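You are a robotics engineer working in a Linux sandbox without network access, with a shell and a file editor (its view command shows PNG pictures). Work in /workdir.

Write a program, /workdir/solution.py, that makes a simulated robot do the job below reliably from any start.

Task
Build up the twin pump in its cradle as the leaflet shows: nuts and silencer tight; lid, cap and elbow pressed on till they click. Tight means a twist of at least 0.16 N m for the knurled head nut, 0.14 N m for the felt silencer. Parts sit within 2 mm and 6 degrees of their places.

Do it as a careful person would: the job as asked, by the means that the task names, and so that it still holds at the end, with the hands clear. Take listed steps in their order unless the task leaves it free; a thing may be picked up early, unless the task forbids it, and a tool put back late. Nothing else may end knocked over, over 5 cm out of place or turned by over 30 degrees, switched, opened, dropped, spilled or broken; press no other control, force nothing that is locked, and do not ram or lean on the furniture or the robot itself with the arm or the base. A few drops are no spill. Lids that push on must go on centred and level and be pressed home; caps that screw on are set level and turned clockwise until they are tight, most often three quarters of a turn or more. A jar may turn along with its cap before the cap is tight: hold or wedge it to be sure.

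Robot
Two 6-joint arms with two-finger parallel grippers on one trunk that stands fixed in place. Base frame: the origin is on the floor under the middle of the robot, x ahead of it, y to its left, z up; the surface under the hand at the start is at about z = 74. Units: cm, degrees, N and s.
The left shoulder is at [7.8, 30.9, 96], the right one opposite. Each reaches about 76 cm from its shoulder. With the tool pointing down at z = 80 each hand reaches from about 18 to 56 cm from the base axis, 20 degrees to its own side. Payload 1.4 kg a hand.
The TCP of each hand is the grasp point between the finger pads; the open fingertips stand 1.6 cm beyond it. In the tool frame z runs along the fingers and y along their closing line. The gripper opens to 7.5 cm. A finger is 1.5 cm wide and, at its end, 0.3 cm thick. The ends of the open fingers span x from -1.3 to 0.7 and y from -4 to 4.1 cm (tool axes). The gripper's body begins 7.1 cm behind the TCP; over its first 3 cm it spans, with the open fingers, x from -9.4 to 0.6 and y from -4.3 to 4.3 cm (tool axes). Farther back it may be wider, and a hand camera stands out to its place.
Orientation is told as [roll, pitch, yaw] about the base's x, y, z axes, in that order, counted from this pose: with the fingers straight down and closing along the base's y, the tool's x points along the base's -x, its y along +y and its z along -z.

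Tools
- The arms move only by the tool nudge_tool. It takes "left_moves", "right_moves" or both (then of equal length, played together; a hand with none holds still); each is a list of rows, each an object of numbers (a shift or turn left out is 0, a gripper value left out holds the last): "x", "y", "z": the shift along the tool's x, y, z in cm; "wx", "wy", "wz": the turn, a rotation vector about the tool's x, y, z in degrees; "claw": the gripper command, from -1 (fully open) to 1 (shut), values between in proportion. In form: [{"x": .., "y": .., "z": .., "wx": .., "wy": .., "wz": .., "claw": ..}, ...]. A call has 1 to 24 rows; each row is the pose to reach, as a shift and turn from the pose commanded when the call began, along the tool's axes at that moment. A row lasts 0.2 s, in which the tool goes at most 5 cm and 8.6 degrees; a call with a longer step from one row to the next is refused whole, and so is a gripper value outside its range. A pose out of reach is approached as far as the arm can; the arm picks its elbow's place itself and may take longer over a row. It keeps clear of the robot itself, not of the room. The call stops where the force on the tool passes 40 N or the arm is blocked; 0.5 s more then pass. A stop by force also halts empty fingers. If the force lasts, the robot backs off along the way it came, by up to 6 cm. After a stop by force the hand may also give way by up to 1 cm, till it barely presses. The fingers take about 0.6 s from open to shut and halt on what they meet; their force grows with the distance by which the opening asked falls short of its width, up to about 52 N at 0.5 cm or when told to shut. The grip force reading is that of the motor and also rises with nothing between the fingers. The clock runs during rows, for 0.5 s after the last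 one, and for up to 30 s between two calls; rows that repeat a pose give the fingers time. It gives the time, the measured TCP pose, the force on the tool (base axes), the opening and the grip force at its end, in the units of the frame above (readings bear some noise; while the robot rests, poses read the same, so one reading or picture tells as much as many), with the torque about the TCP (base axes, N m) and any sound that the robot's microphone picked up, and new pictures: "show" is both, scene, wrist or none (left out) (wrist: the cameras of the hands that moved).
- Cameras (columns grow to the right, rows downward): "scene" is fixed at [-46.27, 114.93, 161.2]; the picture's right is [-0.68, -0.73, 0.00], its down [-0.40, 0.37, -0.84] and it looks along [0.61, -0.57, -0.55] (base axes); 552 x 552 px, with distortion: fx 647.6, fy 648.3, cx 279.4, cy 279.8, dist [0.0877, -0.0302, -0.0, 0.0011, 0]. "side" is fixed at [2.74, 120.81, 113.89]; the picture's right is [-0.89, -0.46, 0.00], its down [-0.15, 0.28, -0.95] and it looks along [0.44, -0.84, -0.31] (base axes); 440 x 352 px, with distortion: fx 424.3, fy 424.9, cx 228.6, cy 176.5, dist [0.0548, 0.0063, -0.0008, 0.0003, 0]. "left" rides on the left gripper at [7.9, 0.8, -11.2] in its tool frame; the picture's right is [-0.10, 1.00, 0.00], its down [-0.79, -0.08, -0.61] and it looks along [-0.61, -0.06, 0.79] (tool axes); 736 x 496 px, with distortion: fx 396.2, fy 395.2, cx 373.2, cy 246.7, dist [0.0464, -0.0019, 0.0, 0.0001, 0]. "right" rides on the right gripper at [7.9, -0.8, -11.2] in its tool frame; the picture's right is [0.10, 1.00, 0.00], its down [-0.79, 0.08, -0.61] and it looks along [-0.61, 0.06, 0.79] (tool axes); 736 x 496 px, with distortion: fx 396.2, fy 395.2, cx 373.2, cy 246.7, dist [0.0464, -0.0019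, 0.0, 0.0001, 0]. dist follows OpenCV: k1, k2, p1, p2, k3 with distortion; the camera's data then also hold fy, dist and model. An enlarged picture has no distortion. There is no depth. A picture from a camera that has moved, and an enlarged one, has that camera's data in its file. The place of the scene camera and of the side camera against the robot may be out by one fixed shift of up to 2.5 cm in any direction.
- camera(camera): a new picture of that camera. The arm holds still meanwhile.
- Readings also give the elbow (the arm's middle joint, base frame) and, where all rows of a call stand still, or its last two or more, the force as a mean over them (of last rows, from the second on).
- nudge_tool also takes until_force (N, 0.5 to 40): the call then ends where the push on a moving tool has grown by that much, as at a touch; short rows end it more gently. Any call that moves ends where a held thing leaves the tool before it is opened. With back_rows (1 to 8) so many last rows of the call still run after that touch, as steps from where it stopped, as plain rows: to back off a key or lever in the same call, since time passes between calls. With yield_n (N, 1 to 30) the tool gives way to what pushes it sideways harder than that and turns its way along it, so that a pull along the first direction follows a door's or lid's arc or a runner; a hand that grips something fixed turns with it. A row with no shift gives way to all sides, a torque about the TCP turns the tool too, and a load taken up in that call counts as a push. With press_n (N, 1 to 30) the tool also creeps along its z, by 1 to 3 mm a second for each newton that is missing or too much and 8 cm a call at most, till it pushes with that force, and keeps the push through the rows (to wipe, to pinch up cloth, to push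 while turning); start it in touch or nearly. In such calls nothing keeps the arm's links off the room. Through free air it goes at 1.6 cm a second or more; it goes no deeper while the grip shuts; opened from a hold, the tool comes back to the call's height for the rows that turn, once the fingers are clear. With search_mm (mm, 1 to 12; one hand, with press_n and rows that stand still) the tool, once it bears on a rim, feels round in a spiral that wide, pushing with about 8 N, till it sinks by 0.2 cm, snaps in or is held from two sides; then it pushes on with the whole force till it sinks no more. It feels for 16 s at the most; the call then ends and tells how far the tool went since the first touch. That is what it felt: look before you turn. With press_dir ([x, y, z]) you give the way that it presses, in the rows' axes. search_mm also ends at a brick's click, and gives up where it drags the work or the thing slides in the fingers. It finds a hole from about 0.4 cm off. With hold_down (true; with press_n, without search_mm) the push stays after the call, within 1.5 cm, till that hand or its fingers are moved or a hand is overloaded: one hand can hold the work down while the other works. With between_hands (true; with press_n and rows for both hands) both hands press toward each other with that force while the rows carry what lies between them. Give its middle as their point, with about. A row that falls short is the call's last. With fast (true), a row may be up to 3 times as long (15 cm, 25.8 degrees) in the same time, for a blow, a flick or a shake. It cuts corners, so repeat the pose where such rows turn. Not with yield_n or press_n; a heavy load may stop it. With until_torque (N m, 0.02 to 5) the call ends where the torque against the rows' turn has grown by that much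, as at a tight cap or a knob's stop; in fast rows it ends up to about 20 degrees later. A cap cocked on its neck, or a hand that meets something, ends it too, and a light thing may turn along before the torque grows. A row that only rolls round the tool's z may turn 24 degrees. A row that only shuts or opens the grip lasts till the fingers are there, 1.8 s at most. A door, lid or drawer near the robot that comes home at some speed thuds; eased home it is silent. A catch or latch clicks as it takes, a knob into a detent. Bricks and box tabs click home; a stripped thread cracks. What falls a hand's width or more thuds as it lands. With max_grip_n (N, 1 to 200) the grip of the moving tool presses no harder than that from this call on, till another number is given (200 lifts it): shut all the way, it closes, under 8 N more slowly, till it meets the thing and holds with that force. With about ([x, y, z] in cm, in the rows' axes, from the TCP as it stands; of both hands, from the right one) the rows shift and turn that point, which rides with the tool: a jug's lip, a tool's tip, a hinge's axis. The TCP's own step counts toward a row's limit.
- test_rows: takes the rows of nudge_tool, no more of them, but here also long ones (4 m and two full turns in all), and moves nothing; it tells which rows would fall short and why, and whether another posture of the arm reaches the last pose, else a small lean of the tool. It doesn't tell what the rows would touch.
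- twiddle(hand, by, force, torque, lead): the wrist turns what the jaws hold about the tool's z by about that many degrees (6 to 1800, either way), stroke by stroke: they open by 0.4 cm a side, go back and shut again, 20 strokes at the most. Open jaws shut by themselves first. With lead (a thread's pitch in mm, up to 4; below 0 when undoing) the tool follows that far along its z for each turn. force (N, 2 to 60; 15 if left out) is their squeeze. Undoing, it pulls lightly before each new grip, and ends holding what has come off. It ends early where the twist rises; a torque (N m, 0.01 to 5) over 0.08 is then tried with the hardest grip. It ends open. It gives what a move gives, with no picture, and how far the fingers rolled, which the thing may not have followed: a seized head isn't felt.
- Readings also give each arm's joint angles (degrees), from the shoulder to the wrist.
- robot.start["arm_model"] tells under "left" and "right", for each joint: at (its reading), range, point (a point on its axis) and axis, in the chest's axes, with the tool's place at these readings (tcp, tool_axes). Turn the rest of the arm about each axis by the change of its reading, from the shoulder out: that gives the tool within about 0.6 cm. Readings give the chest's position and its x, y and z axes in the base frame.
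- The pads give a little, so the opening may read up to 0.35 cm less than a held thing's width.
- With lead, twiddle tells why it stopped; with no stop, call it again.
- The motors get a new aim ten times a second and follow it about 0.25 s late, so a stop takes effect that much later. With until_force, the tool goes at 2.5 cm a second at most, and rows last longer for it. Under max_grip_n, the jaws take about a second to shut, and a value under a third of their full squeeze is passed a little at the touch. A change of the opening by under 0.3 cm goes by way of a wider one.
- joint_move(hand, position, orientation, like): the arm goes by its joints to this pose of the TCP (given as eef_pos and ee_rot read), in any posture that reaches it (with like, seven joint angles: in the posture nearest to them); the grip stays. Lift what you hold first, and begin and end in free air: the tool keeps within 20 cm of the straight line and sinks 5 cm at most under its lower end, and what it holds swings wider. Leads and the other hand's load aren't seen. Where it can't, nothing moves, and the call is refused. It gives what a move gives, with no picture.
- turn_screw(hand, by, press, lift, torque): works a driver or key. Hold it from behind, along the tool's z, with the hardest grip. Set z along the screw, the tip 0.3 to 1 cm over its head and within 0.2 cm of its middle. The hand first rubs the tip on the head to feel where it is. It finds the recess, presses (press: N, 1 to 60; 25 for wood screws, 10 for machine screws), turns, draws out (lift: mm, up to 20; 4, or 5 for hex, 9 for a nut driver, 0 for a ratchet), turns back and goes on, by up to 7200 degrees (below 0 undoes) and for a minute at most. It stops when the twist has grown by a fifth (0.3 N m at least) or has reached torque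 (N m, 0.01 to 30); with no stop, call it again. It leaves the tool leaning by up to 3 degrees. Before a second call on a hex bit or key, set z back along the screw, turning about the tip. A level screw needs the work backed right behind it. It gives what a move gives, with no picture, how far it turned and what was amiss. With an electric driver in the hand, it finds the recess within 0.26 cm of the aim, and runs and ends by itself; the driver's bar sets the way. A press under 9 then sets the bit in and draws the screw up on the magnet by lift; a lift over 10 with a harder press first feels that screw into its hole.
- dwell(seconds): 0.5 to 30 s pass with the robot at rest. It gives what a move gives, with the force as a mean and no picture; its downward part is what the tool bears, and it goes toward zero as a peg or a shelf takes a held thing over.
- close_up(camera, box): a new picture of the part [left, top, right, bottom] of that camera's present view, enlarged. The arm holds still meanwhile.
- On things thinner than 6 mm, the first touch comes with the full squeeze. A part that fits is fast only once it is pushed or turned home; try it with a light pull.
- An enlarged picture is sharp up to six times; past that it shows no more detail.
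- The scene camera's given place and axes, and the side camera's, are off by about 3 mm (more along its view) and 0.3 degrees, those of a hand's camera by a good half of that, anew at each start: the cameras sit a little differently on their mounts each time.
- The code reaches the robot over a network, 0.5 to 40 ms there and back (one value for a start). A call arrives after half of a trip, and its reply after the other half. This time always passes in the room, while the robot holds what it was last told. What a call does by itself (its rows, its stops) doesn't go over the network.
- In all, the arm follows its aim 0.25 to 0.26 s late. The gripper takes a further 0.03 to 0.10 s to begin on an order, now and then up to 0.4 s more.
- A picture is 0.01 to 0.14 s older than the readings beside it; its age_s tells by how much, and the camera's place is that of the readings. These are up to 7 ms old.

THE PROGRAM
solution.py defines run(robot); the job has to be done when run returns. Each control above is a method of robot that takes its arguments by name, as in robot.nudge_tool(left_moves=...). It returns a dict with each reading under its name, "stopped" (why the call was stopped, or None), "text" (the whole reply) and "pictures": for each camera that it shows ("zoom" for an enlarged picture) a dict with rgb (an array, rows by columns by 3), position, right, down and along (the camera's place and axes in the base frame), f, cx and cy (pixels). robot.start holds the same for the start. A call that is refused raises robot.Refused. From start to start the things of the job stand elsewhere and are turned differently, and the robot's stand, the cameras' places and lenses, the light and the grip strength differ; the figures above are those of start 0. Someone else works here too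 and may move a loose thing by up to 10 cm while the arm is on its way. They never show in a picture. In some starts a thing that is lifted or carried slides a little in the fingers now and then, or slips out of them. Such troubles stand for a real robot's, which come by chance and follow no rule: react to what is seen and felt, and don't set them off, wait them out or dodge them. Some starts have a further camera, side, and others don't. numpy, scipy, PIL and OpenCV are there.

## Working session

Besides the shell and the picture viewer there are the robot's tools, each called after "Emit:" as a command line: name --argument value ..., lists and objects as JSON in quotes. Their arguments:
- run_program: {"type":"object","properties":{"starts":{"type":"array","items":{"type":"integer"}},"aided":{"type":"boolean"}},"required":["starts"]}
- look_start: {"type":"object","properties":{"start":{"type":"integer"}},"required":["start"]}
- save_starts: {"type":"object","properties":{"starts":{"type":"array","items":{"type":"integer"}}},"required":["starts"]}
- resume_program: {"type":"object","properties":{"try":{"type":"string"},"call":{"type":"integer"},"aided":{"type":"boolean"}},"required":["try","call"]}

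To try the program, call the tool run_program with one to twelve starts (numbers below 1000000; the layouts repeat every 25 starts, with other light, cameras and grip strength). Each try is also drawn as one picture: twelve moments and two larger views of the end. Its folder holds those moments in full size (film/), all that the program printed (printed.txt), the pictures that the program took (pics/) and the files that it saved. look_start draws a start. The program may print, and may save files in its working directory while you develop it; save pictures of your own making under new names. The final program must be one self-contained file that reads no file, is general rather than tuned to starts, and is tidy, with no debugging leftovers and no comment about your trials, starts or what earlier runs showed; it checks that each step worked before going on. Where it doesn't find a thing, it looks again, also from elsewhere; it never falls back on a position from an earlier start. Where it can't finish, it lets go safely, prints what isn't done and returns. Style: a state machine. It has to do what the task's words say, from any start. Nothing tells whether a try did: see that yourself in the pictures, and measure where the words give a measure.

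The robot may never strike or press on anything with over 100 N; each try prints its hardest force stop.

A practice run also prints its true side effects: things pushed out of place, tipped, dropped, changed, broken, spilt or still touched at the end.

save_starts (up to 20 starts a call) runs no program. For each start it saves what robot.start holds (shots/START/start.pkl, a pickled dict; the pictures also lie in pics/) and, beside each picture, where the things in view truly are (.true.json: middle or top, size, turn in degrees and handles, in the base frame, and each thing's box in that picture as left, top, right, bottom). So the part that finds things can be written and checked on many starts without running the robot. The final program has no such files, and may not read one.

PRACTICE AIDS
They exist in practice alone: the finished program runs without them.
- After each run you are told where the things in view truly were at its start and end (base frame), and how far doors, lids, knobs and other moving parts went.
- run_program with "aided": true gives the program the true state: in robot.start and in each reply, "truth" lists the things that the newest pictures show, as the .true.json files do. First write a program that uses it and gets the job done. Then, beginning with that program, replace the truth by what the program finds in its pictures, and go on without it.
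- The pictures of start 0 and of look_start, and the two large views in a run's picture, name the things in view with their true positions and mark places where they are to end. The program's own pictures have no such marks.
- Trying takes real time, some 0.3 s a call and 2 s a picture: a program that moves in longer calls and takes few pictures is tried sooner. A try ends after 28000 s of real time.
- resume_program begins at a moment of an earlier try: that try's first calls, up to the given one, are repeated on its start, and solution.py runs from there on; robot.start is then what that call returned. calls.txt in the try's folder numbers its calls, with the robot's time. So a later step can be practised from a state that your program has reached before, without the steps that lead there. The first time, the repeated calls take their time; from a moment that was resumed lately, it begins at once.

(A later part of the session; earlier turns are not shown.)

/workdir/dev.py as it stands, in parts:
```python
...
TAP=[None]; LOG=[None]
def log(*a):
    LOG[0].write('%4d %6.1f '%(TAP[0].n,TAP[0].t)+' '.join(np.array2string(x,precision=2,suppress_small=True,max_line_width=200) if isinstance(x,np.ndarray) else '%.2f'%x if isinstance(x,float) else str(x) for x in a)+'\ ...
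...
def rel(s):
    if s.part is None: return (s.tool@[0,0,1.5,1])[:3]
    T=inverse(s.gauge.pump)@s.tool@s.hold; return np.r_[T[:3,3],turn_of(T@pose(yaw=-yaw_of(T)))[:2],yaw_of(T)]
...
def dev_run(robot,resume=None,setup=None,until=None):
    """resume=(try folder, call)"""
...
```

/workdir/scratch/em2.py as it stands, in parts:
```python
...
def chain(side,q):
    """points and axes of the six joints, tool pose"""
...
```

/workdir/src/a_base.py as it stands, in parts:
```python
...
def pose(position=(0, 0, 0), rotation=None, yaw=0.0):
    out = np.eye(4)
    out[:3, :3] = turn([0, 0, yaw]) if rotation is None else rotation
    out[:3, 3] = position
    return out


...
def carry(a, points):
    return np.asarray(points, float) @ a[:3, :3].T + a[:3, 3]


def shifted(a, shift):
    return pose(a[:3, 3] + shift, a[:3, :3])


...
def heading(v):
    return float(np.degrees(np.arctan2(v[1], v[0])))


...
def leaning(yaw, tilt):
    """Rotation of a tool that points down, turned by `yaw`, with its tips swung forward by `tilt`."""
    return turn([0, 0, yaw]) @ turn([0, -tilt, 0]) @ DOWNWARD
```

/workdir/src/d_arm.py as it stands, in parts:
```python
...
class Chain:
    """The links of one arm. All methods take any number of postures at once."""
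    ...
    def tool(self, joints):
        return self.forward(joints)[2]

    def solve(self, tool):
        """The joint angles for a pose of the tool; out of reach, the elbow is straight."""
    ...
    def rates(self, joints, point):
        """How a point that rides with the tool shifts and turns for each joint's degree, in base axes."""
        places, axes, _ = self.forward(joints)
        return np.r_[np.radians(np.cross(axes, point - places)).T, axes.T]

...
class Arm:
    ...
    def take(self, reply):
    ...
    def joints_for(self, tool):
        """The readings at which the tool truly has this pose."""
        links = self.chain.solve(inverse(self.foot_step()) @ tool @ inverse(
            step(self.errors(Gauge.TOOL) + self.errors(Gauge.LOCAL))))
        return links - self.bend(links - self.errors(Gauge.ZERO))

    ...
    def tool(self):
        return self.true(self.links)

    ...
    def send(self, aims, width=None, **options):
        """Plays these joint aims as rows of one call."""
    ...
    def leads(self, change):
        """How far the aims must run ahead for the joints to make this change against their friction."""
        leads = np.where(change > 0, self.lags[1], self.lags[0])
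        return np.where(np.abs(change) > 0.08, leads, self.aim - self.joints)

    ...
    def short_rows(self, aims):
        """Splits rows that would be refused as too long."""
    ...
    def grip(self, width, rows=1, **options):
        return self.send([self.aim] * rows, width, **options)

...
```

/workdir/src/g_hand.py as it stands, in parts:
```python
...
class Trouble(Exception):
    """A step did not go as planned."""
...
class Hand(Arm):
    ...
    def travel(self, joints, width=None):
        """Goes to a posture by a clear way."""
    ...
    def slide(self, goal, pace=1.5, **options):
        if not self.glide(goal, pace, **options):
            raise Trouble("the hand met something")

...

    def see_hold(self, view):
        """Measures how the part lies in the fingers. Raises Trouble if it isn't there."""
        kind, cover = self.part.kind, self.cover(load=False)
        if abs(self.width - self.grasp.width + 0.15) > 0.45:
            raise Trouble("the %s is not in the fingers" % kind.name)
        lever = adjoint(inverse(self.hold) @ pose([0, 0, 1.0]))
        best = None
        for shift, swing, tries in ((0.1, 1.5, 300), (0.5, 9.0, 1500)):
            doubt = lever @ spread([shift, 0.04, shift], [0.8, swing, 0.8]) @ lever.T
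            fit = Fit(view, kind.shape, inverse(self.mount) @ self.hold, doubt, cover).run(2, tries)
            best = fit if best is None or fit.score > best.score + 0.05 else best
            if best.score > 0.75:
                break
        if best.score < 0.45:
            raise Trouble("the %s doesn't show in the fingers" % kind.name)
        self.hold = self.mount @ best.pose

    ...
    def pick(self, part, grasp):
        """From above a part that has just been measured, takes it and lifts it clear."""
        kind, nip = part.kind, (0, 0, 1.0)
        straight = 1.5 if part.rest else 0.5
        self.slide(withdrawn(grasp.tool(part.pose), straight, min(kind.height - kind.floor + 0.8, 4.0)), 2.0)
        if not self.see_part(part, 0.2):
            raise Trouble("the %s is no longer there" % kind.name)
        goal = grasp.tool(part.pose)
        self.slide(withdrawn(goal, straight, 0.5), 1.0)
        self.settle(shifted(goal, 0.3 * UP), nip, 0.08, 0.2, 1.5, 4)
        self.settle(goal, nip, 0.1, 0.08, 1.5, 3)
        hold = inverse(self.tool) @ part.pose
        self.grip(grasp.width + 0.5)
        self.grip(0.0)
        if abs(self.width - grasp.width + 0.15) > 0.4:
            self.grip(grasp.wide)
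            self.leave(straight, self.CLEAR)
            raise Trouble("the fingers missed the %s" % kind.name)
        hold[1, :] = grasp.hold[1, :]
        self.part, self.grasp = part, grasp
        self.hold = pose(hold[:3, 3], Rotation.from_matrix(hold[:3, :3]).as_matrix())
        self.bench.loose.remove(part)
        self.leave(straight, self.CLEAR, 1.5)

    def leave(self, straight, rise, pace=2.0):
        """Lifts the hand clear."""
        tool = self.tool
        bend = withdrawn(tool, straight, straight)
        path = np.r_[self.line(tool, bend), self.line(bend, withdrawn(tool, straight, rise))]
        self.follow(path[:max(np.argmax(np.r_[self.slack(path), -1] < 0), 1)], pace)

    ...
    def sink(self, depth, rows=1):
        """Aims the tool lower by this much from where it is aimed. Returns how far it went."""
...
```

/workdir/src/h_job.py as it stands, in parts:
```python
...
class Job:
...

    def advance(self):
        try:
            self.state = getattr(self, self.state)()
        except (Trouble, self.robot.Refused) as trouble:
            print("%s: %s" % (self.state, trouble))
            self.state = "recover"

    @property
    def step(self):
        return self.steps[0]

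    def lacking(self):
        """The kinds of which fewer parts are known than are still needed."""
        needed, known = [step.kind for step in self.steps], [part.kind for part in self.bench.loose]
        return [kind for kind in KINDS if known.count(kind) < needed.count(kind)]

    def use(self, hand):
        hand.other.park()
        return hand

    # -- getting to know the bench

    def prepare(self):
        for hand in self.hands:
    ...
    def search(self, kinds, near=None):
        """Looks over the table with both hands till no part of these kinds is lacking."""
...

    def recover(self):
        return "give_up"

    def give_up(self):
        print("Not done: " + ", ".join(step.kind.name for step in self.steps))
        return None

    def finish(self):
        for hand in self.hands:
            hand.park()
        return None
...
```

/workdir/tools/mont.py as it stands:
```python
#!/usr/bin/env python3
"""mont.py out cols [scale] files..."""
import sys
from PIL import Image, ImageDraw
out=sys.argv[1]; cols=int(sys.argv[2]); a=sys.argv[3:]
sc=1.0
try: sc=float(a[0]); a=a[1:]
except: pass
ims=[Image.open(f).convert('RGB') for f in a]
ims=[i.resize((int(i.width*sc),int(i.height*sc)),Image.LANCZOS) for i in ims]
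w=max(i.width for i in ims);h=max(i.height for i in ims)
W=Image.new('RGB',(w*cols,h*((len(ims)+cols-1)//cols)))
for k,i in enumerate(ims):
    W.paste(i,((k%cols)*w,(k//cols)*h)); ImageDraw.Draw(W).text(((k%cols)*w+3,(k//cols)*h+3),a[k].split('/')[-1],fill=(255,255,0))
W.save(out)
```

View /tmp/m.png

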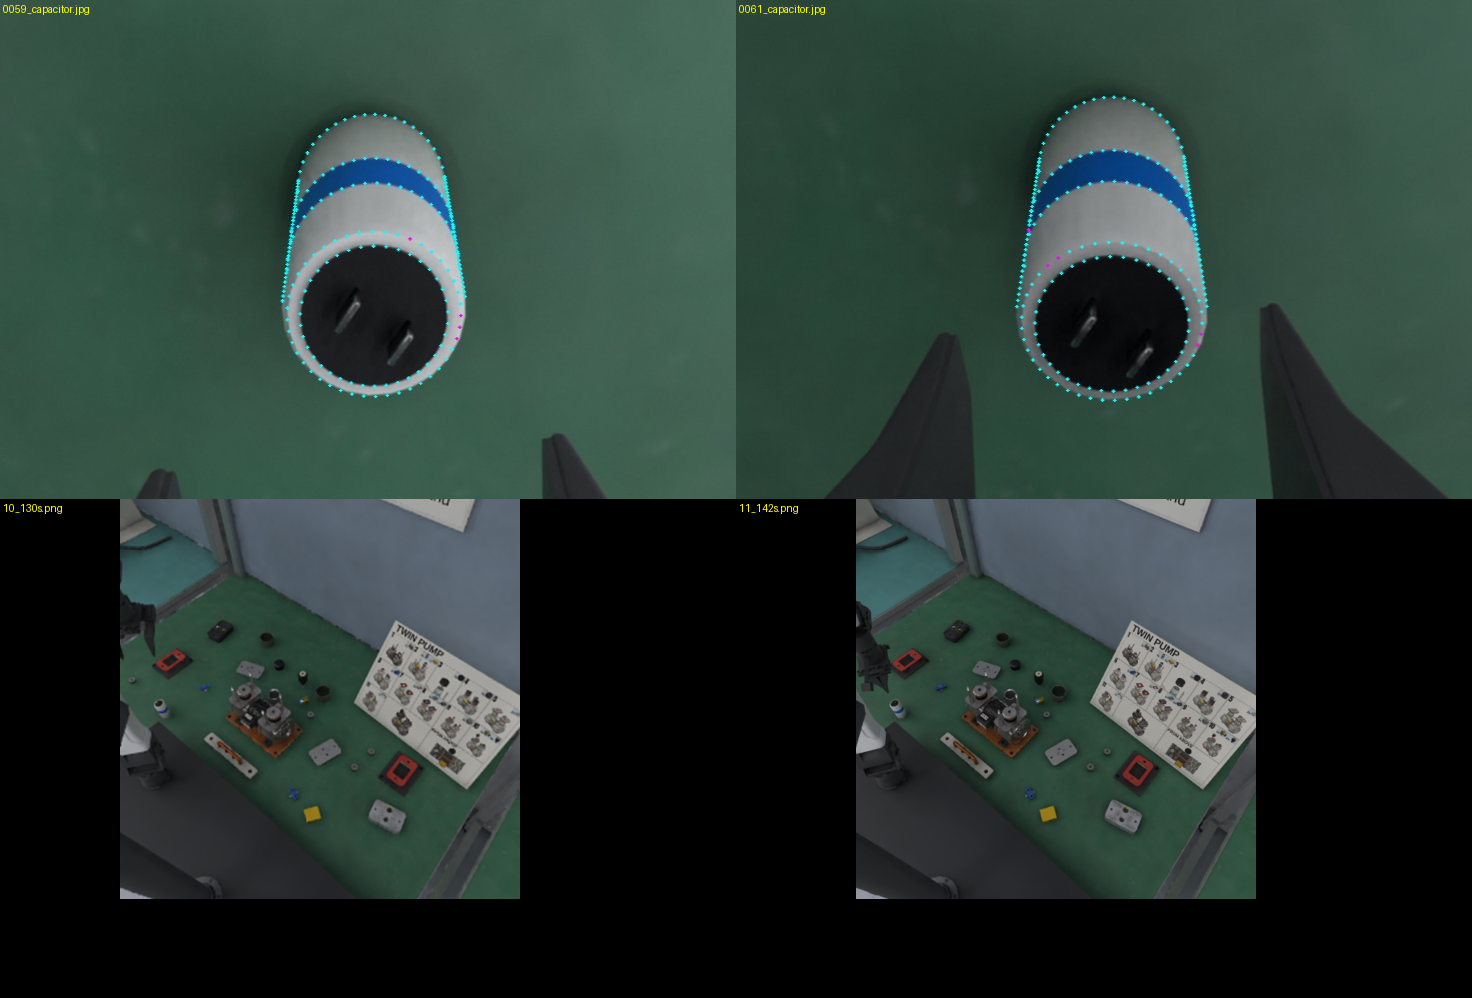

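```bash
cd /workdir; cat > solution.py <<'EOF'
import sys; sys.path[:0]=['/workdir/scratch','/workdir']
from dev import *
def setup(job):
    h=job.fitter; R=TAP[0]
    rng=np.random.default_rng(1)
    for k in range(14):
        ch=rng.choice([-1,0,1],6)*rng.choice([0.25,0.5,1.0],6)
        j0=h.joints.copy(); a0=h.aim.copy(); way=np.sign(ch)
        aim=np.where(way==0,h.aim,h.joints+ch+h.leads(way))
        h.send([aim]*(1+k%2))
        log('want',ch,'aim step',aim-a0); log('  got',h.joints-j0)
        for i in range(3):
            h.take(R.dwell(seconds=0.5)); log('  got',h.joints-j0, 'lag',h.aim-h.joints)
def run(robot): dev_run(robot,('014_start22',59),setup,until=lambda j:True)
EOF
```

```text
(no output)
```

Emit:
resume_program --try "014_start22" --call 59 --aided true

```text
start 22: the program ran to its end; ended at 185 s after 56 calls; force stops 0; side effects: none; picture: runs/015_start22/film.png
truly, at the start (base frame, cm): twin cylinder sleeve middle [63.8, 49.7, 75.6], turned -168.0 degrees; pegged valve plate middle [50.5, 44.9, 74.8], turned -162.0 degrees; reed valve middle [35.7, 51.4, 74.4], turned -114.0 degrees; head gasket middle [35.5, 68.0, 75.8], turned -90.0 degrees; black intake head middle [56.2, 66.2, 75.1], turned -82.0 degrees; twin cylinder sleeve middle [58.3, 18.8, 75.6], turned 100.0 degrees; pegged valve plate middle [42.7, 4.9, 74.8], turned 72.0 degrees; reed valve middle [27.4, 3.6, 74.4], turned -21.0 degrees; head gasket middle [52.0, -16.0, 75.8], turned -90.0 degrees; silver outlet head middle [38.4, -20.0, 75.1], turned -168.0 degrees; copper link pipe middle [24.0, 26.0, 76.4], turned -90.0 degrees; twin pump capacitor middle [21.0, 52.6, 77.6], turned -70.0 degrees; knurled head nut middle [49.7,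 16.7, 74.7], turned -48.0 degrees; knurled head nut middle [22.1, 71.3, 74.7], turned -97.0 degrees; knurled head nut middle [51.5, -5.6, 74.7], turned 96.0 degrees; knurled head nut middle [44.3, -4.8, 74.7], turned -113.0 degrees
truly, at the end (base frame, cm): twin cylinder sleeve middle [63.8, 49.7, 75.6], turned -168.0 degrees; pegged valve plate middle [50.5, 44.9, 74.8], turned -162.0 degrees; reed valve middle [35.7, 51.4, 74.4], turned -114.0 degrees; head gasket middle [35.5, 68.0, 75.8], turned -90.0 degrees; black intake head middle [56.2, 66.2, 75.1], turned -82.0 degrees; twin cylinder sleeve middle [58.3, 18.8, 75.6], turned 100.0 degrees; pegged valve plate middle [42.7, 4.9, 74.8], turned 72.0 degrees; reed valve middle [27.4, 3.6, 74.4], turned -21.0 degrees; head gasket middle [52.0, -16.0, 75.8], turned -90.0 degrees; silver outlet head middle [38.4, -20.0, 75.1], turned -168.0 degrees; copper link pipe middle [24.0, 26.0, 76.4], turned -90.0 degrees; twin pump capacitor middle [21.0, 52.6, 77.6], turned -70.0 degrees; knurled head nut middle [49.7, 16.7, 74.7], turned -48.0 degrees; knurled head nut middle [22.1, 71.3, 74.7], turned -97.0 degrees; knurled head nut middle [51.5, -5.6, 74.7], turned 96.0 degrees; knurled head nut middle [44.3, -4.8, 74.7], turned -113.0 degrees
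fitted 0 pump [37.29 26.39 74.18]
```

```bash
cd /workdir; cat runs/015_start22/log.txt; cat runs/015_start22/printed.txt | wc
```

```text
  60  131.8 want [ 0.    0.    0.25  0.25 -1.   -0.5 ] aim step [ 0.    0.    0.42  1.   -2.04 -1.22]
  60  131.8   got [-0.01  0.35  0.49  0.38 -0.99 -0.71]
  61  132.8   got [-0.09  0.32  0.53  0.26 -0.99 -0.59] lag [-0.25  0.09  0.32  0.54 -0.56 -0.46]
  62  133.8   got [-0.09  0.32  0.53  0.26 -0.99 -0.59] lag [-0.25  0.09  0.32  0.54 -0.56 -0.46]
  63  134.8   got [-0.1   0.3   0.57  0.26 -0.99 -0.6 ] lag [-0.24  0.12  0.28  0.54 -0.56 -0.45]
  64  135.7 want [-0.25  0.25 -1.    0.    0.    0.  ] aim step [-0.31  0.93 -1.88  0.    0.    0.  ]
  64  135.7   got [-0.22  0.87 -1.12  0.25 -0.   -0.12]
  65  136.7   got [-0.22  0.9  -1.16  0.26 -0.   -0.12] lag [-0.33  0.15 -0.44  0.28 -0.55 -0.34]
  66  137.8   got [-0.23  0.91 -1.18  0.27 -0.   -0.13] lag [-0.32  0.14 -0.42  0.28 -0.55 -0.33]
  67  138.8   got [-0.24  0.92 -1.21  0.29 -0.   -0.14] lag [-0.31  0.13 -0.39  0.25 -0.55 -0.32]
  68  139.5 want [ 0.25 -0.5   0.    0.25 -0.5  -0.5 ] aim step [ 0.86 -1.43  0.    0.55 -0.5  -0.73]
  68  139.5   got [ 0.28 -0.08  0.02  0.19 -0.51 -0.82]
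  69  140.5   got [ 0.34 -0.15  0.07  0.1  -0.42 -0.76] lag [ 0.21 -1.15 -0.46  0.7  -0.63 -0.29]
  70  141.5   got [ 0.36 -0.15  0.04  0.13 -0.42 -0.74] lag [ 0.19 -1.15 -0.43  0.67 -0.63 -0.31]
  71  142.5   got [ 0.35 -0.14  0.01  0.15 -0.42 -0.75] lag [ 0.2  -1.16 -0.39  0.65 -0.63 -0.3 ]
  72  143.4 want [ 0.25 -0.25  0.   -0.5  -0.25  1.  ] aim step [ 0.35  0.11  0.   -1.7  -0.17  1.85]
  72  143.4   got [ 0.39 -0.21 -0.04 -0.57 -0.19  1.39]
  73  144.4   got [ 0.41 -0.2  -0.07 -0.54 -0.19  1.41] lag [ 0.14 -0.85 -0.33 -0.51 -0.61  0.14]
  74  145.5   got [ 0.4  -0.19 -0.1  -0.52 -0.19  1.4 ] lag [ 0.15 -0.86 -0.29 -0.53 -0.61  0.15]
  75  146.5   got [ 0.41 -0.18 -0.12 -0.51 -0.19  1.41] lag [ 0.14 -0.87 -0.28 -0.54 -0.61  0.14]
  76  147.2 want [ 1.    0.25 -1.    0.25 -0.25  0.  ] aim step [ 1.16  1.92 -1.32  1.34 -0.19  0.  ]
  76  147.2   got [ 1.24  0.35 -1.07  0.32 -0.21  0.04]
  77  148.2   got [ 1.23  0.41 -1.07  0.26 -0.31  0.03] lag [ 0.07  0.64 -0.53  0.54 -0.49  0.11]
  78  149.2   got [ 1.22  0.42 -1.11  0.29 -0.31  0.02] lag [ 0.08  0.63 -0.49  0.51 -0.49  0.12]
  79  150.2   got [ 1.23  0.43 -1.12  0.29 -0.31  0.03] lag [ 0.07  0.62 -0.48  0.51 -0.49  0.1 ]
  80  151.1 want [ 0.   0.  -0.5 -0.5  0.   0. ] aim step [ 0.    0.   -0.62 -1.56  0.    0.  ]
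  80  151.1   got [ 0.04  0.12 -0.41 -0.71 -0.21  0.04]
  81  152.1   got [ 0.04  0.15 -0.45 -0.7  -0.21  0.04] lag [ 0.02  0.47 -0.65 -0.35 -0.28  0.06]
  82  153.2   got [ 0.05  0.18 -0.48 -0.69 -0.21  0.05] lag [ 0.02  0.44 -0.62 -0.36 -0.28  0.05]
  83  154.2   got [ 0.04  0.19 -0.5  -0.69 -0.21  0.04] lag [ 0.03  0.42 -0.6  -0.36 -0.28  0.06]
  84  154.9 want [ 0.   -0.25  0.5   0.    1.    0.  ] aim step [ 0.   -1.47  1.7   0.    1.83  0.  ]
  84  154.9   got [-0.19 -0.2   0.54  0.04  1.   -0.09]
  85  155.9   got [-0.08 -0.22  0.59  0.01  1.   -0.08] lag [ 0.11 -0.83  0.51 -0.37  0.55  0.15]
  86  156.9   got [-0.1  -0.23  0.6   0.01  1.   -0.1 ] lag [ 0.13 -0.82  0.5  -0.37  0.55  0.16]
  87  157.9   got [-0.1  -0.23  0.6   0.01  1.   -0.1 ] lag [ 0.13 -0.82  0.5  -0.37  0.55  0.16]
  88  158.8 want [-0.5  0.   1.  -0.5  0.   1. ] aim step [-0.93  0.    1.1  -0.68  0.    1.39]
  88  158.8   got [-0.58 -0.05  1.01 -0.57  0.06  1.22]
  89  159.8   got [-0.59  0.02  0.96 -0.49  0.06  1.21] lag [-0.21 -0.84  0.64 -0.56  0.49  0.34]
  90  160.8   got [-0.6   0.01  0.97 -0.49  0.06  1.2 ] lag [-0.2  -0.83  0.63 -0.56  0.49  0.35]
  91  161.8   got [-0.59 -0.01  0.99 -0.49  0.06  1.21] lag [-0.21 -0.81  0.61 -0.56  0.49  0.34]
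  92  162.6 want [-1.   -1.    0.    0.25 -0.5   1.  ] aim step [-1.09 -0.99  0.    1.36 -1.54  1.21]
  92  162.6   got [-1.22 -0.78 -0.07  0.62 -0.74  1.18]
  93  163.6   got [-1.19 -0.86  0.03  0.5  -0.64  1.21] lag [-0.11 -0.94  0.57  0.3  -0.41  0.34]
  94  164.6   got [-1.19 -0.77 -0.07  0.61 -0.64  1.21] lag [-0.11 -1.03  0.67  0.19 -0.41  0.34]
  95  165.6   got [-1.21 -0.78 -0.05  0.6  -0.64  1.19] lag [-0.09 -1.02  0.66  0.2  -0.41  0.36]
  96  166.5 want [ 0.   -1.    0.   -1.   -0.25  0.5 ] aim step [ 0.   -0.78  0.   -1.75 -0.39  0.69]
  96  166.5   got [-0.1  -1.01  0.12 -1.04 -0.31  0.6 ]
  97  167.5   got [-0.09 -1.03  0.15 -1.04 -0.31  0.6 ] lag [-0.   -0.77  0.51 -0.51 -0.49  0.45]
  98  168.6   got [-0.14 -1.03  0.15 -1.05 -0.41  0.55] lag [ 0.05 -0.77  0.51 -0.5  -0.39  0.5 ]
  99  169.6   got [-0.16 -1.04  0.16 -1.05 -0.41  0.54] lag [ 0.07 -0.76  0.5  -0.5  -0.39  0.51]
 100  170.3 want [ 0.  -1.   0.5 -1.   1.   0. ] aim step [ 0.   -1.04  0.6  -1.05  1.94  0.  ]
 100  170.3   got [ 0.04 -0.88  0.28 -0.67  1.17  0.24]
 101  171.3   got [ 0.08 -0.8   0.22 -0.58  1.17  0.27] lag [-0.01 -1.    0.88 -0.97  0.38  0.24]
 102  172.3   got [ 0.08 -0.8   0.22 -0.58  1.17  0.27] lag [-0.01 -1.    0.88 -0.97  0.38  0.24]
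 103  173.3   got [ 0.06 -0.81  0.24 -0.59  1.17  0.26] lag [ 0.01 -0.99  0.86 -0.96  0.38  0.26]
 104  174.2 want [ 0.   -1.    1.    0.    0.25  0.5 ] aim step [ 0.   -0.81  0.74  0.    0.42  0.79]
 104  174.2   got [ 0.01 -1.08  1.22 -0.54  0.18  0.6 ]
 105  175.2   got [ 0.02 -1.09  1.26 -0.57  0.18  0.61] lag [-0.01 -0.71  0.34 -0.4   0.62  0.44]
 106  176.3   got [ 0.02 -1.09  1.26 -0.57  0.18  0.61] lag [-0.01 -0.71  0.34 -0.4   0.62  0.44]
 107  177.3   got [ 0.   -1.1   1.27 -0.57  0.18  0.6 ] lag [ 0.   -0.7   0.33 -0.39  0.62  0.45]
 108  178.0 want [0.   0.25 0.5  0.   0.   0.  ] aim step [0.   1.75 0.77 0.   0.   0.  ]
 108  178.0   got [-0.08  0.25  0.78 -0.13  0.07  0.13]
 109  179.0   got [-0.06  0.3   0.72 -0.02  0.06  0.15] lag [ 0.06  0.75  0.38 -0.37  0.56  0.31]
 110  180.0   got [-0.06  0.31  0.74 -0.05  0.06  0.15] lag [ 0.06  0.74  0.36 -0.35  0.56  0.31]
 111  181.0   got [-0.04  0.31  0.77 -0.07  0.06  0.06] lag [ 0.04  0.74  0.33 -0.32  0.56  0.39]
 112  181.9 want [ 0.25  0.25  0.    1.   -1.    0.  ] aim step [ 0.51  0.31  0.    1.87 -2.11  0.  ]
 112  181.9   got [ 0.23  0.45 -0.08  1.46 -1.18  0.14]
 113  182.9   got [ 0.24  0.44 -0.04  1.44 -1.18  0.15] lag [ 0.31  0.61  0.37  0.11 -0.37  0.24]
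 114  184.0   got [ 0.24  0.44 -0.04  1.44 -1.18  0.15] lag [ 0.31  0.61  0.37  0.11 -0.37  0.24]
 115  185.0   got [ 0.24  0.44 -0.04  1.44 -1.18  0.15] lag [ 0.31  0.61  0.37  0.11 -0.37  0.24]
      1       6      34
```

```bash
cd /workdir
python3 - <<'EOF'
import re
p='/workdir/src/g_hand.py'; s=open(p).read()
s=s.replace('''        if abs(self.width - self.grasp.width + 0.15) > 0.45:
            raise Trouble("the %s is not in the fingers" % kind.name)
        lever''','''        self.feel_hold()
        lever''')
s=s.replace('''    def see_hold(self, view):''','''    @property
    def holds(self):
        return self.part is not None and abs(self.width - self.grasp.width + 0.15) < 0.45

    def feel_hold(self):
        if not self.holds:
            raise Trouble("the %s is not in the fingers" % self.part.kind.name)

    def see_hold(self, view):''')
s=s.replace('''        self.leave(straight, self.CLEAR, 1.5)

''','''        self.leave(straight, self.CLEAR, 1.5)
        self.feel_hold()

''')
open(p,'w').write(s)
p='/workdir/src/h_job.py'; s=open(p).read()
s=s.replace('''    def recover(self):
        return "give_up"
''','''    def recover(self):
        hand = self.plan.hand
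        if hand.part and not hand.holds:
            part, hand.part = hand.part, None
            hand.grip(hand.grasp.wide, 2)
            hand.grip(hand.grasp.wide, 1)
            self.bench.loose.append(part)
            return "choose"
        return "give_up"
''')
open(p,'w').write(s)
EOF
cat > solution.py <<'EOF'
import sys; sys.path[:0]=['/workdir/scratch','/workdir']
from dev import *
def run(robot): dev_run(robot,('014_start22',59),until=lambda j:len(j.bench.fitted)>=3)
EOF
```

```text
(no output)
```

Emit:
resume_program --try "014_start22" --call 59 --aided true

```text
start 22: the program ran to its end; ended at 250 s after 109 calls; force stops 2, the hardest at 40 N; side effects: none; picture: runs/016_start22/film.png
truly, at the start (base frame, cm): twin cylinder sleeve middle [63.8, 49.7, 75.6], turned -168.0 degrees; pegged valve plate middle [50.5, 44.9, 74.8], turned -162.0 degrees; reed valve middle [35.7, 51.4, 74.4], turned -114.0 degrees; head gasket middle [35.5, 68.0, 75.8], turned -90.0 degrees; black intake head middle [56.2, 66.2, 75.1], turned -82.0 degrees; twin cylinder sleeve middle [58.3, 18.8, 75.6], turned 100.0 degrees; pegged valve plate middle [42.7, 4.9, 74.8], turned 72.0 degrees; reed valve middle [27.4, 3.6, 74.4], turned -21.0 degrees; head gasket middle [52.0, -16.0, 75.8], turned -90.0 degrees; silver outlet head middle [38.4, -20.0, 75.1], turned -168.0 degrees; copper link pipe middle [24.0, 26.0, 76.4], turned -90.0 degrees; twin pump capacitor middle [21.0, 52.6, 77.6], turned -70.0 degrees; knurled head nut middle [49.7, 16.7, 74.7], turned -48.0 degrees; knurled head nut middle [22.1, 71.3, 74.7], turned -97.0 degrees; knurled head nut middle [51.5, -5.6, 74.7], turned 96.0 degrees; knurled head nut middle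 [44.3, -4.8, 74.7], turned -113.0 degrees
truly, at the end (base frame, cm): twin cylinder sleeve middle [63.8, 49.7, 75.6], turned -168.0 degrees; pegged valve plate middle [50.5, 44.9, 74.8], turned -162.0 degrees; reed valve middle [35.7, 51.4, 74.4], turned -114.0 degrees; head gasket middle [35.5, 68.0, 75.8], turned -90.0 degrees; black intake head middle [56.2, 66.2, 75.1], turned -82.0 degrees; twin cylinder sleeve middle [58.3, 18.8, 75.6], turned 100.0 degrees; pegged valve plate middle [42.7, 4.9, 74.8], turned 72.0 degrees; reed valve middle [27.4, 3.6, 74.4], turned -21.0 degrees; head gasket middle [52.0, -16.0, 75.8], turned -90.0 degrees; silver outlet head middle [38.4, -20.0, 75.1], turned -168.0 degrees; copper link pipe middle [24.0, 26.0, 76.4], turned -90.0 degrees; twin pump capacitor middle [45.2, 25.9, 85.2], turned -134.0 degrees; knurled head nut middle [49.7, 16.7, 74.7], turned -48.0 degrees; knurled head nut middle [22.1, 71.3, 74.7], turned -97.0 degrees; knurled head nut middle [51.5, -5.6, 74.7], turned 96.0 degrees; knurled head nut middle [44.3, -4.8, 74.7], turned -113.0 degrees
fitted 3 pump [37.37 26.35 74.26]
```

```bash
cd /workdir; cat runs/016_start22/log.txt; grep -vE "^(left_|right_|chest|time_s|#|left joints|right joints)" runs/016_start22/texts.txt | sort | uniq -c
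```

```text
  59  131.0 TAKE capacitor  cpu 0
  61  132.4    fit capacitor 0.95 217 [ 0.03  0.13 -0.03  0.11 -0.15  0.05]
  63  134.8    settle True [ 0.05  0.07  0.01  0.13 -0.54 -0.11]
  66  137.0    settle False [ 0.    0.07  0.1   0.26 -0.41 -0.45]
  67  137.9    grip 3.50 -> 3.46 0.00
  68  138.8    grip 0.00 -> 2.83 58.00
  69  140.8 BRING capacitor  cpu 0
  71  145.0    fit capacitor 0.96 164 [-0.11 -0.05 -0.09 -0.35  0.46  0.01]
  71  145.0    hold [-0.02 -0.05  0.01 -0.46  0.03 -0.22]
  71  145.0    fit pump 0.81 422 [-0.09 -0.11 -0.03 -0.11  0.2  -0.1 ]
  71  145.0 INSERT capacitor  cpu 1
  71  145.0    settle True [ 0.1  -0.04  0.    0.23 -0.2  -0.23]
  72  146.2    settle True [ 0.01 -0.03 -0.06 -0.01 -0.13 -0.27]
  73  146.2    fit capacitor 0.98 164 [ 0.02  0.01 -0.01  0.   -0.17  0.01]
  73  146.2    hold [-0.   -0.04  0.   -0.46 -0.15 -0.21]
  73  146.2    fit pump 0.78 275 [ 0.17 -0.   -0.    0.   -0.19  0.06]
  76  148.7    settle True [-0.01  0.02  0.17 -0.21  0.18  0.13]
  77  149.4    sink 0.25 0.12 [ 6.21 -0.11 10.26  0.06 -0.63 -0.25] [1.7 0.4 2.1] 0
  78  150.1    sink 0.25 0.43 [ 6.11 -0.03  9.83  0.19  0.05 -0.12] [-2.2  1.2  0.5] 0
  79  150.9    sink 0.25 0.11 [ 6.15 -0.09  9.71  0.18 -0.05 -0.25] [-2.  -0.2  2. ] 0
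  80  151.6    sink 0.25 0.37 [ 6.11 -0.09  9.34  0.18  0.34 -0.24] [-0.4  0.6  0.2] 0
  81  152.3    sink 0.50 0.83 [ 5.95 -0.02  8.51  0.08  0.64 -0.3 ] [-8.   0.2 -0.9] 0
  82  153.0    sink 0.50 0.66 [ 6.02  0.03  7.85  0.3   0.92 -0.41] [-2.8  0.2  3. ] 0
  83  153.8    sink 0.50 0.06 [ 6.02 -0.05  7.79  0.18  0.93 -0.54] [-9.3  1.6  3.7] 0
  84  154.5    sink 0.50 0.02 [ 6.02 -0.04  7.77  0.29  0.92 -0.55] [-5.2  0.   4.8] 0
  84  154.5 RELEASE capacitor  cpu 1
  85  155.4    grip 3.60 -> 3.58 0.10
  86  158.2 CHECK capacitor  cpu 1
  87  159.9    grip 6.00 -> 5.98 0.20
  88  159.9    fit pump 0.80 337 [ 0.15 -0.16 -0.01 -0.19 -0.02 -0.11]
  88  159.9    fit capacitor 0.86 174 [-0.01  0.    0.46  0.03  0.06 -0.01]
  88  159.9 FITTED capacitor [ 5.99  0.    7.86  0.03  0.06 -0.01]
  88  159.9 CHOOSE lid  cpu 2
  88  159.9 APPROACH lid left lid at [26.3 -3.9] tilt 0 cost 2.0 -> seat cpu 2
  90  163.6    fit lid 1.00 91 [-0.25  0.07 -0.05  0.03  0.15  0.95]
  90  163.6 TAKE lid  cpu 2
  92  165.3    fit lid 0.99 91 [-0.03 -0.02 -0.04 -0.02 -0.15  0.03]
  95  168.2    settle True [ 0.   -0.06  0.13 -0.02 -0.16  0.04]
  98  170.5    settle False [-0.24  0.21 -0.12  0.92  0.51 -0.09]
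  99  171.2    grip 4.50 -> 4.46 0.00
 100  172.1    grip 0.00 -> 3.95 58.50
 101  174.0 BRING lid  cpu 3
 103  178.1    fit lid 0.86 67 [-0.03  0.02 -0.06 -0.12  0.08  0.21]
 103  178.1    hold [ 0.03  0.02 -0.17  0.34 -0.42  0.16]
 103  178.1    fit pump 0.83 481 [ 0.05  0.04 -0.02 -0.11  0.1   0.1 ]
 103  178.1 INSERT lid  cpu 4
 104  179.1    settle True [ 0.11 -0.05  0.04  0.11 -0.12  0.01]
 106  180.8    settle True [0.02 0.05 0.01 0.01 0.07 0.05]
 107  180.8    fit lid 0.84 67 [ 0.03  0.   -0.03 -0.11 -1.1   0.01]
 107  180.8    hold [ 0.06  0.02 -0.2   0.24 -1.51  0.17]
 107  180.8    fit pump 0.86 399 [ 0.03 -0.1  -0.01 -0.   -0.12 -0.18]
 110  183.2    settle True [ 0.05  0.02  0.13  0.28  0.87 -0.13]
 111  184.1    sink 0.25 0.32 [-4.61 -0.05 10.5  -0.29 -0.37  0.11] [-5.1  1.3  0.4] 0
 112  184.8    sink 0.25 0.18 [-4.57 -0.06 10.32 -0.19 -0.38  0.09] [-1.8  1.5  3.9] 0
 113  185.6    sink 0.25 0.03 [-4.57 -0.01 10.29 -0.29 -0.28  0.25] [-5.   1.3  3.5] 0
 114  186.3    sink 0.25 0.02 [-4.55 -0.03 10.27 -0.19  0.02  0.11] [-4.6  1.2  6.2] 0
 115  187.0    sink 0.25 0.02 [-4.55 -0.06 10.25 -0.19  0.02  0.09] [-4.6  0.7  6.7] 0
 116  187.8    sink 0.25 0.02 [-4.54 -0.06 10.24 -0.08  0.31  0.08] [-4.5  0.5  8. ] 0
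 117  188.5    sink 0.25 0.13 [-4.52  0.04 10.11  0.01  0.4   0.11] [-8.2  1.6  8.5] 0
 117  188.5 CLICK lid  cpu 4
 118  190.2    push 10 [-4.54 -0.04 10.07 -0.06  0.54  0.07] [-5.6  2.4 12.8] 0
 119  192.0    push 20 [-4.55 -0.05 10.02 -0.06  0.54  0.06] [-3.4  0.5 19.6] 0
 120  193.7    push 30 [-4.6  -0.06  9.7  -0.05  0.93  0.07] [-4.1  1.  28.6] 0
 120  193.7 RELEASE lid  cpu 4
 121  194.7    grip 4.60 -> 4.47 0.10
 122  198.7 CHECK lid  cpu 4
 123  199.6    grip 7.00 -> 7.03 0.10
 124  199.6    fit pump 0.88 640 [-0.12  0.04 -0.01  0.05  0.32  0.12]
 124  199.6    fit lid 0.81 91 [-0.06  0.02  0.99  0.67 -8.22  0.2 ]
 124  199.6 FITTED lid [-4.56  0.02 10.49  0.68 -8.22  0.2 ]
 124  199.6 CHOOSE cap  cpu 4
 124  199.6 APPROACH cap left cap at [57.3 39.5] tilt 0 cost 1.5 -> seat cpu 5
 127  205.5    fit cap 0.96 135 [-0.03 -0.23 -0.11  0.09 -0.39 -0.  ]
 127  205.5 TAKE cap  cpu 5
 129  207.4    fit cap 0.95 135 [-0.1   0.08 -0.08 -0.02 -0.32 -0.04]
 134  211.8    settle True [-0.03  0.01  0.03 -0.23 -0.38  0.2 ]
 137  214.0    settle False [ 0.12 -0.05  0.02 -0.43 -0.71 -0.23]
 138  214.9    grip 4.05 -> 4.03 0.10
 139  216.2    grip 0.00 -> 3.45 57.80
 140  218.2 BRING cap  cpu 5
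 142  223.2    fit cap 0.92 96 [ 0.06  0.   -0.25  0.15 -0.89 -0.01]
 142  223.2    hold [-0.06 -0.   -0.23 -0.05 -0.16 -0.12]
 142  223.2    fit pump 0.84 486 [ 0.11 -0.17 -0.02 -0.16 -0.19 -0.02]
 142  223.2 INSERT cap  cpu 6
 143  224.6    settle True [ 0.06 -0.04  0.09 -0.3  -0.17 -0.12]
 150  230.0    settle False [ 0.06  0.09  0.17  0.68 -0.12  0.1 ]
 151  230.0    fit cap 0.94 96 [ 0.05 -0.   -0.09 -0.22  0.29 -0.05]
 151  230.0    hold [-0.01 -0.   -0.33 -0.27  0.12 -0.17]
 151  230.0    fit pump 0.82 395 [-0.04  0.07  0.03 -0.02 -0.03  0.05]
 153  231.9    settle True [ 0.04 -0.03  0.02  0.36 -0.31 -0.07]
 154  232.7    sink 0.25 0.13 [ 5.99  0.06 14.8  -0.47  0.21  0.2 ] [-1.1  0.  -1. ] 0
 155  233.4    sink 0.25 0.15 [ 6.    0.04 14.65 -0.47  0.11  0.19] [ 6.1 -1.1  2.3] 0
 156  234.1    sink 0.25 0.26 [ 5.92  0.01 14.39 -0.37  0.2   0.16] [ 8.9 -0.7  2.3] 0
 157  235.0    sink 0.25 0.32 [ 5.96  0.1  14.07 -0.48 -0.11  0.32] [12.7 -2.3  1. ] 0
 158  235.7    sink 0.25 0.29 [ 5.97  0.02 13.78 -0.49 -0.21  0.29] [ 4.7 -0.1  0.9] 0
 159  236.4    sink 0.50 0.17 [ 6.11  0.01 13.61 -0.5  -0.71  0.28] [ 7.1 -1.   2.6] 0
 160  237.2    sink 0.50 0.04 [ 6.12  0.06 13.57 -0.51 -1.11  0.29] [11.7 -2.   5.2] 0
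 161  238.0    sink 0.50 0.03 [ 6.13  0.02 13.53 -0.62 -2.06  0.6 ] [-0.9 -0.2  4.3] 0
 161  238.0 CLICK cap  cpu 7
 162  239.8    push 10 [ 6.06  0.09 13.34 -0.45 -2.24  0.5 ] [ 4.8 -2.2 10.2] 0
 163  241.5    push 20 [ 6.05  0.09 13.22 -0.45 -2.84  0.6 ] [ 4.3 -1.3 18.4] 0
 164  243.2    push 30 [ 10.77  -0.04  10.82  -0.57 -12.57   0.38] [ 3.8  0.1 12.5] 0
 164  243.2 RELEASE cap  cpu 7
 165  244.2    grip 4.15 -> 4.15 0.10
 166  247.9 CHECK cap  cpu 7
 167  249.7    grip 6.55 -> 6.53 0.00
 168  249.7    fit pump 0.17 33 [ 0.21  0.01  0.   -0.01 -0.13  0.1 ]
 168  249.7    fit cap 0.50 88 [ 0.57 -0.08 -1.33  0.17  0.15 -0.04]
 168  249.7 FITTED cap [ 6.57 -0.08 11.47  0.17  0.15 -0.04]
      2 heard: snap
      2 stopped in row 1 (left hand): the force on the tool passed its limit at 40 N (the readings are from after the stop); the commanded pose is now the measured one
     39 stops so far: 1, the hardest at 40 N
      3 stops so far: 2, the hardest at 40 N
```

```bash
cd /workdir; R=runs/016_start22; grep -nE "^#|heard|stopped in" $R/texts.txt | grep -B1 -E "heard|stopped in"; sed -n '/^#118/,/^#121/p' $R/texts.txt | grep -vE "right_|chest|elbow|allow"; ./py tools/mont.py /tmp/m.png 3 0.75 $R/ov/0073_pump.jpg $R/ov/0088_capacitor.jpg $R/ov/0107_pump.jpg $R/ov/0124_lid.jpg $R/ov/0151_cap.jpg $R/ov/0168_cap.jpg
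```

```text
1042:#117 nudge_tool {'left_moves': 1}
1063:heard: snap
--
1133:#121 nudge_tool {'left_moves': 2}
1157:stopped in row 1 (left hand): the force on the tool passed its limit at 40 N (the readings are from after the stop); the commanded pose is now the measured one
--
1933:#162 nudge_tool {'left_moves': 6, 'press_n': 10, 'press_dir': [0.03694648322547026, 0.007383281328436295, 0.9992899701958863]}
1956:heard: snap
--
2006:#165 nudge_tool {'left_moves': 2}
2030:stopped in row 1 (left hand): the force on the tool passed its limit at 40 N (the readings are from after the stop); the commanded pose is now the measured one
#118 nudge_tool {'left_moves': 6, 'press_n': 10, 'press_dir': [-0.035197150532523876, 0.004477107708693855, 0.9993703598271042]}
time_s: 190.2
left_eef_pos: [33.5, 25.77, 86.23]
left_ee_rot: [-0.9, -0.3, -2.1]
left_wrist_force: [-5.6, 2.4, 12.8]
left_mean force: [-4.71, 1.19, 11.96]
left_ft_torque: [0.05, -0.23, -0.01]
left_width: 3.95
left_finger_force: 57.5
left_joint angles: [7.4, 16.1, 0.0, 113.6, 49.8, 89.1, 5.3]
#119 nudge_tool {'left_moves': 6, 'press_n': 20, 'press_dir': [-0.03759104955608611, 0.005703760827147643, 0.9992769286367512]}
time_s: 192.0
left_eef_pos: [33.49, 25.76, 86.18]
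left_ee_rot: [-0.9, -0.3, -2.1]
left_wrist_force: [-3.4, 0.5, 19.6]
left_mean force: [-3.31, 1.19, 19.08]
left_ft_torque: [0.07, -0.15, -0.02]
left_width: 3.95
left_finger_force: 58.0
left_joint angles: [7.4, 16.3, 0.0, 113.7, 49.6, 89.1, 5.3]
#120 nudge_tool {'left_moves': 6, 'press_n': 30, 'press_dir': [-0.03756771975982808, 0.005722594623739723, 0.9992776983115451]}
time_s: 193.7
left_eef_pos: [33.45, 25.75, 85.86]
left_ee_rot: [-0.9, 0.1, -2.1]
left_wrist_force: [-4.1, 1.0, 28.6]
left_mean force: [-3.34, 1.48, 27.07]
left_ft_torque: [0.19, -0.07, 0.01]
left_width: 3.95
left_finger_force: 57.6
left_joint angles: [7.4, 16.8, 0.0, 113.8, 49.4, 89.1, 5.3]
#121 nudge_tool {'left_moves': 2}
```

View /tmp/m.png

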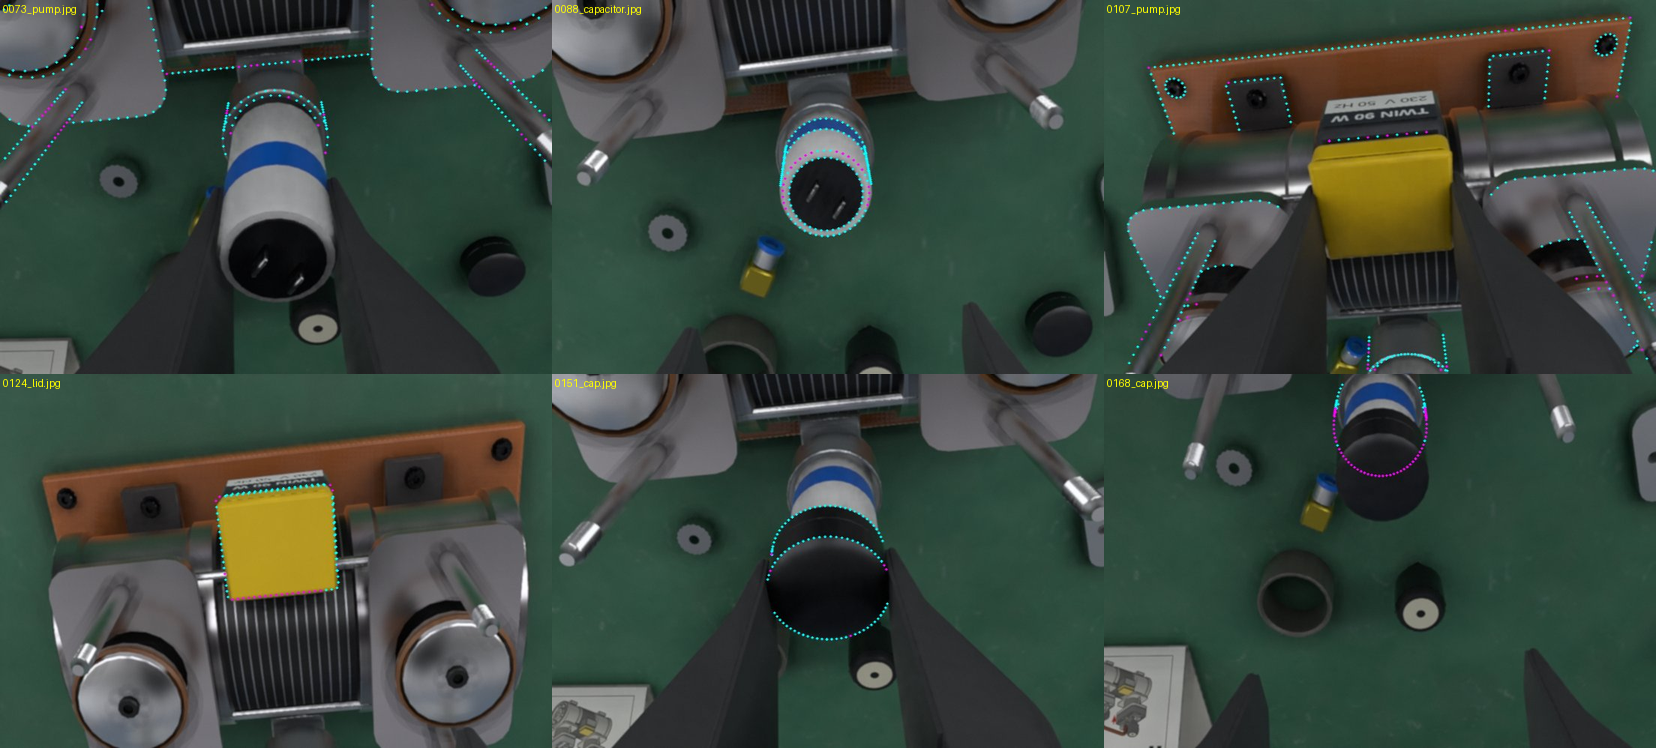

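```bash
cd /workdir; cat > scratch/kfit.py <<'EOF'
from load import *
import re
txt=open('/workdir/runs/015_start22/texts.txt').read().split('#')[1:]
def rd(t,k): return np.array(eval(re.search(k+r': (\[.*?\])',t).group(1)))
lags={int(l.split()[0]):np.array(l.split('lag')[1].strip(' []\n').split(),float) for l in open('/workdir/runs/015_start22/log.txt') if 'lag' in l}
ch=Chain('left'); X=[];Y=[]
for t in txt:
    n=int(t.split()[0])
    if n not in lags: continue
    T=pose(rd(t,'left_eef_pos'),Rotation.from_euler('xyz',rd(t,'left_ee_rot'),degrees=True).as_matrix()@DOWNWARD)
    q=ch.solve(T); J=ch.rates(q,T[:3,3])
    tau=np.degrees(J[:3].T@rd(t,'left_mean force'))/100+J[3:].T@rd(t,'left_ft_torque')
    X.append(lags[n]);Y.append(-tau)
X=np.array(X);Y=np.array(Y)
for k in range(6):
    A=np.c_[X[:,k],np.ones(len(X))]; c=np.linalg.lstsq(A,Y[:,k],rcond=None)[0]
    print(k,'Nm/deg %.3f Nm/rad %.1f bias %.2f res %.2f'%(c[0],np.degrees(c[0]),c[1],(A@c-Y[:,k]).std()))
EOF
./py scratch/kfit.py; ./py -c "
import cv2
a=cv2.imread('/workdir/runs/016_start22/ov/0124_pump.jpg'); cv2.imwrite('/tmp/m.png',cv2.resize(a[80:340,230:520],None,fx=3,fy=3,interpolation=cv2.INTER_CUBIC))"
```

```text
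0 Nm/deg 0.709 Nm/rad 40.6 bias -0.01 res 0.10
1 Nm/deg -0.105 Nm/rad -6.0 bias -0.00 res 0.42
2 Nm/deg 2.369 Nm/rad 135.7 bias -0.07 res 0.53
3 Nm/deg -0.831 Nm/rad -47.6 bias 0.15 res 0.74
4 Nm/deg 0.134 Nm/rad 7.7 bias -0.00 res 0.10
5 Nm/deg 0.104 Nm/rad 6.0 bias -0.00 res 0.04
```

View /tmp/m.png

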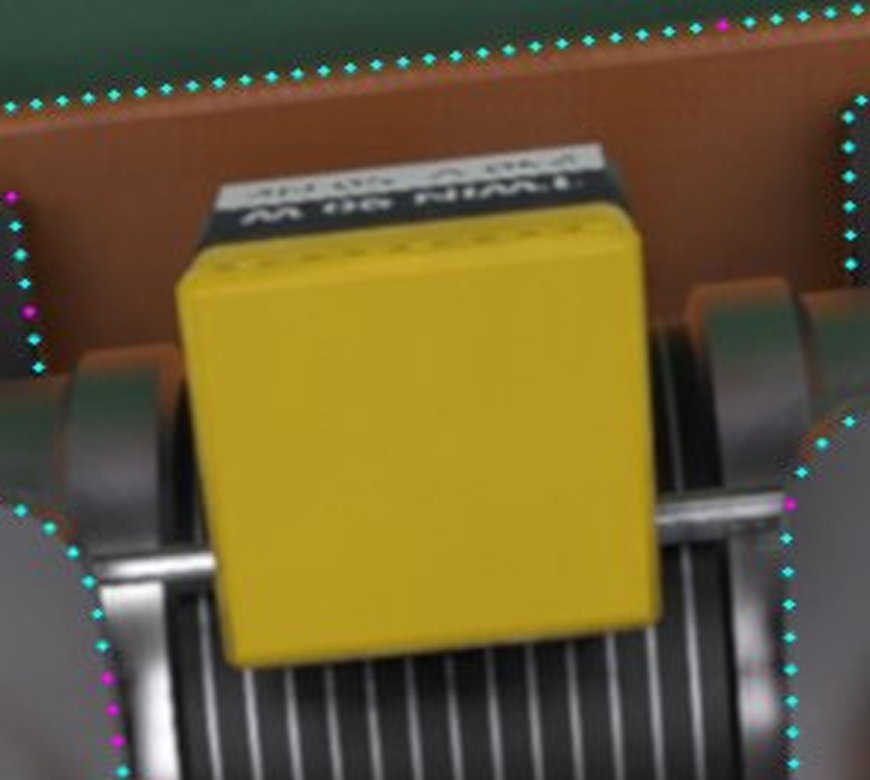

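```bash
cd /workdir; cat > solution.py <<'EOF'
import sys; sys.path[:0]=['/workdir/scratch','/workdir']
from dev import *
def setup(job):
    h=job.fitter; R=TAP[0]; rng=np.random.default_rng(1); D=[]
    for spot,tilt in (([29,44.5],0),([44,57],25)):
        yaw=heading(np.array(spot)-h.chain.foot[:2])
        G=pose([*spot,TABLE+1.5],leaning(yaw,tilt))
        h.travel(h.joints_for(shifted(G,8*UP)),0.0)
        h.slide(shifted(G,0.8*UP))
        for k in range(10): h.sink(0.15)
        for k in range(26):
            F=np.r_[rng.normal(size=2)*1.0,-rng.uniform(4,16)]
            J=h.chain.rates(h.joints,carry(h.chain.tool(h.joints),(0,0,1.5)))
            tau=np.degrees(J[:3].T@F)/100+rng.normal(size=6)*[.2,.2,.2,.1,.05,.05]
            aim=h.joints+np.degrees(tau/[80,80,80,40,10,10])
            h.send(h.short_rows([aim])+[aim,aim])
            r=h.reply; D.append((h.aim.copy(),h.joints.copy(),r['left_wrist_force'],r['left_ft_torque']))
            log(F,np.array(r['left_wrist_force']),np.array(r['left_ft_torque']),rel(h),h.aim-h.joints)
        h.leave(9,9)
    pickle.dump(D,open('D.pkl','wb'))
def run(robot): dev_run(robot,('014_start22',59),setup,until=lambda j:True)
EOF
```

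```text
(no output)
```

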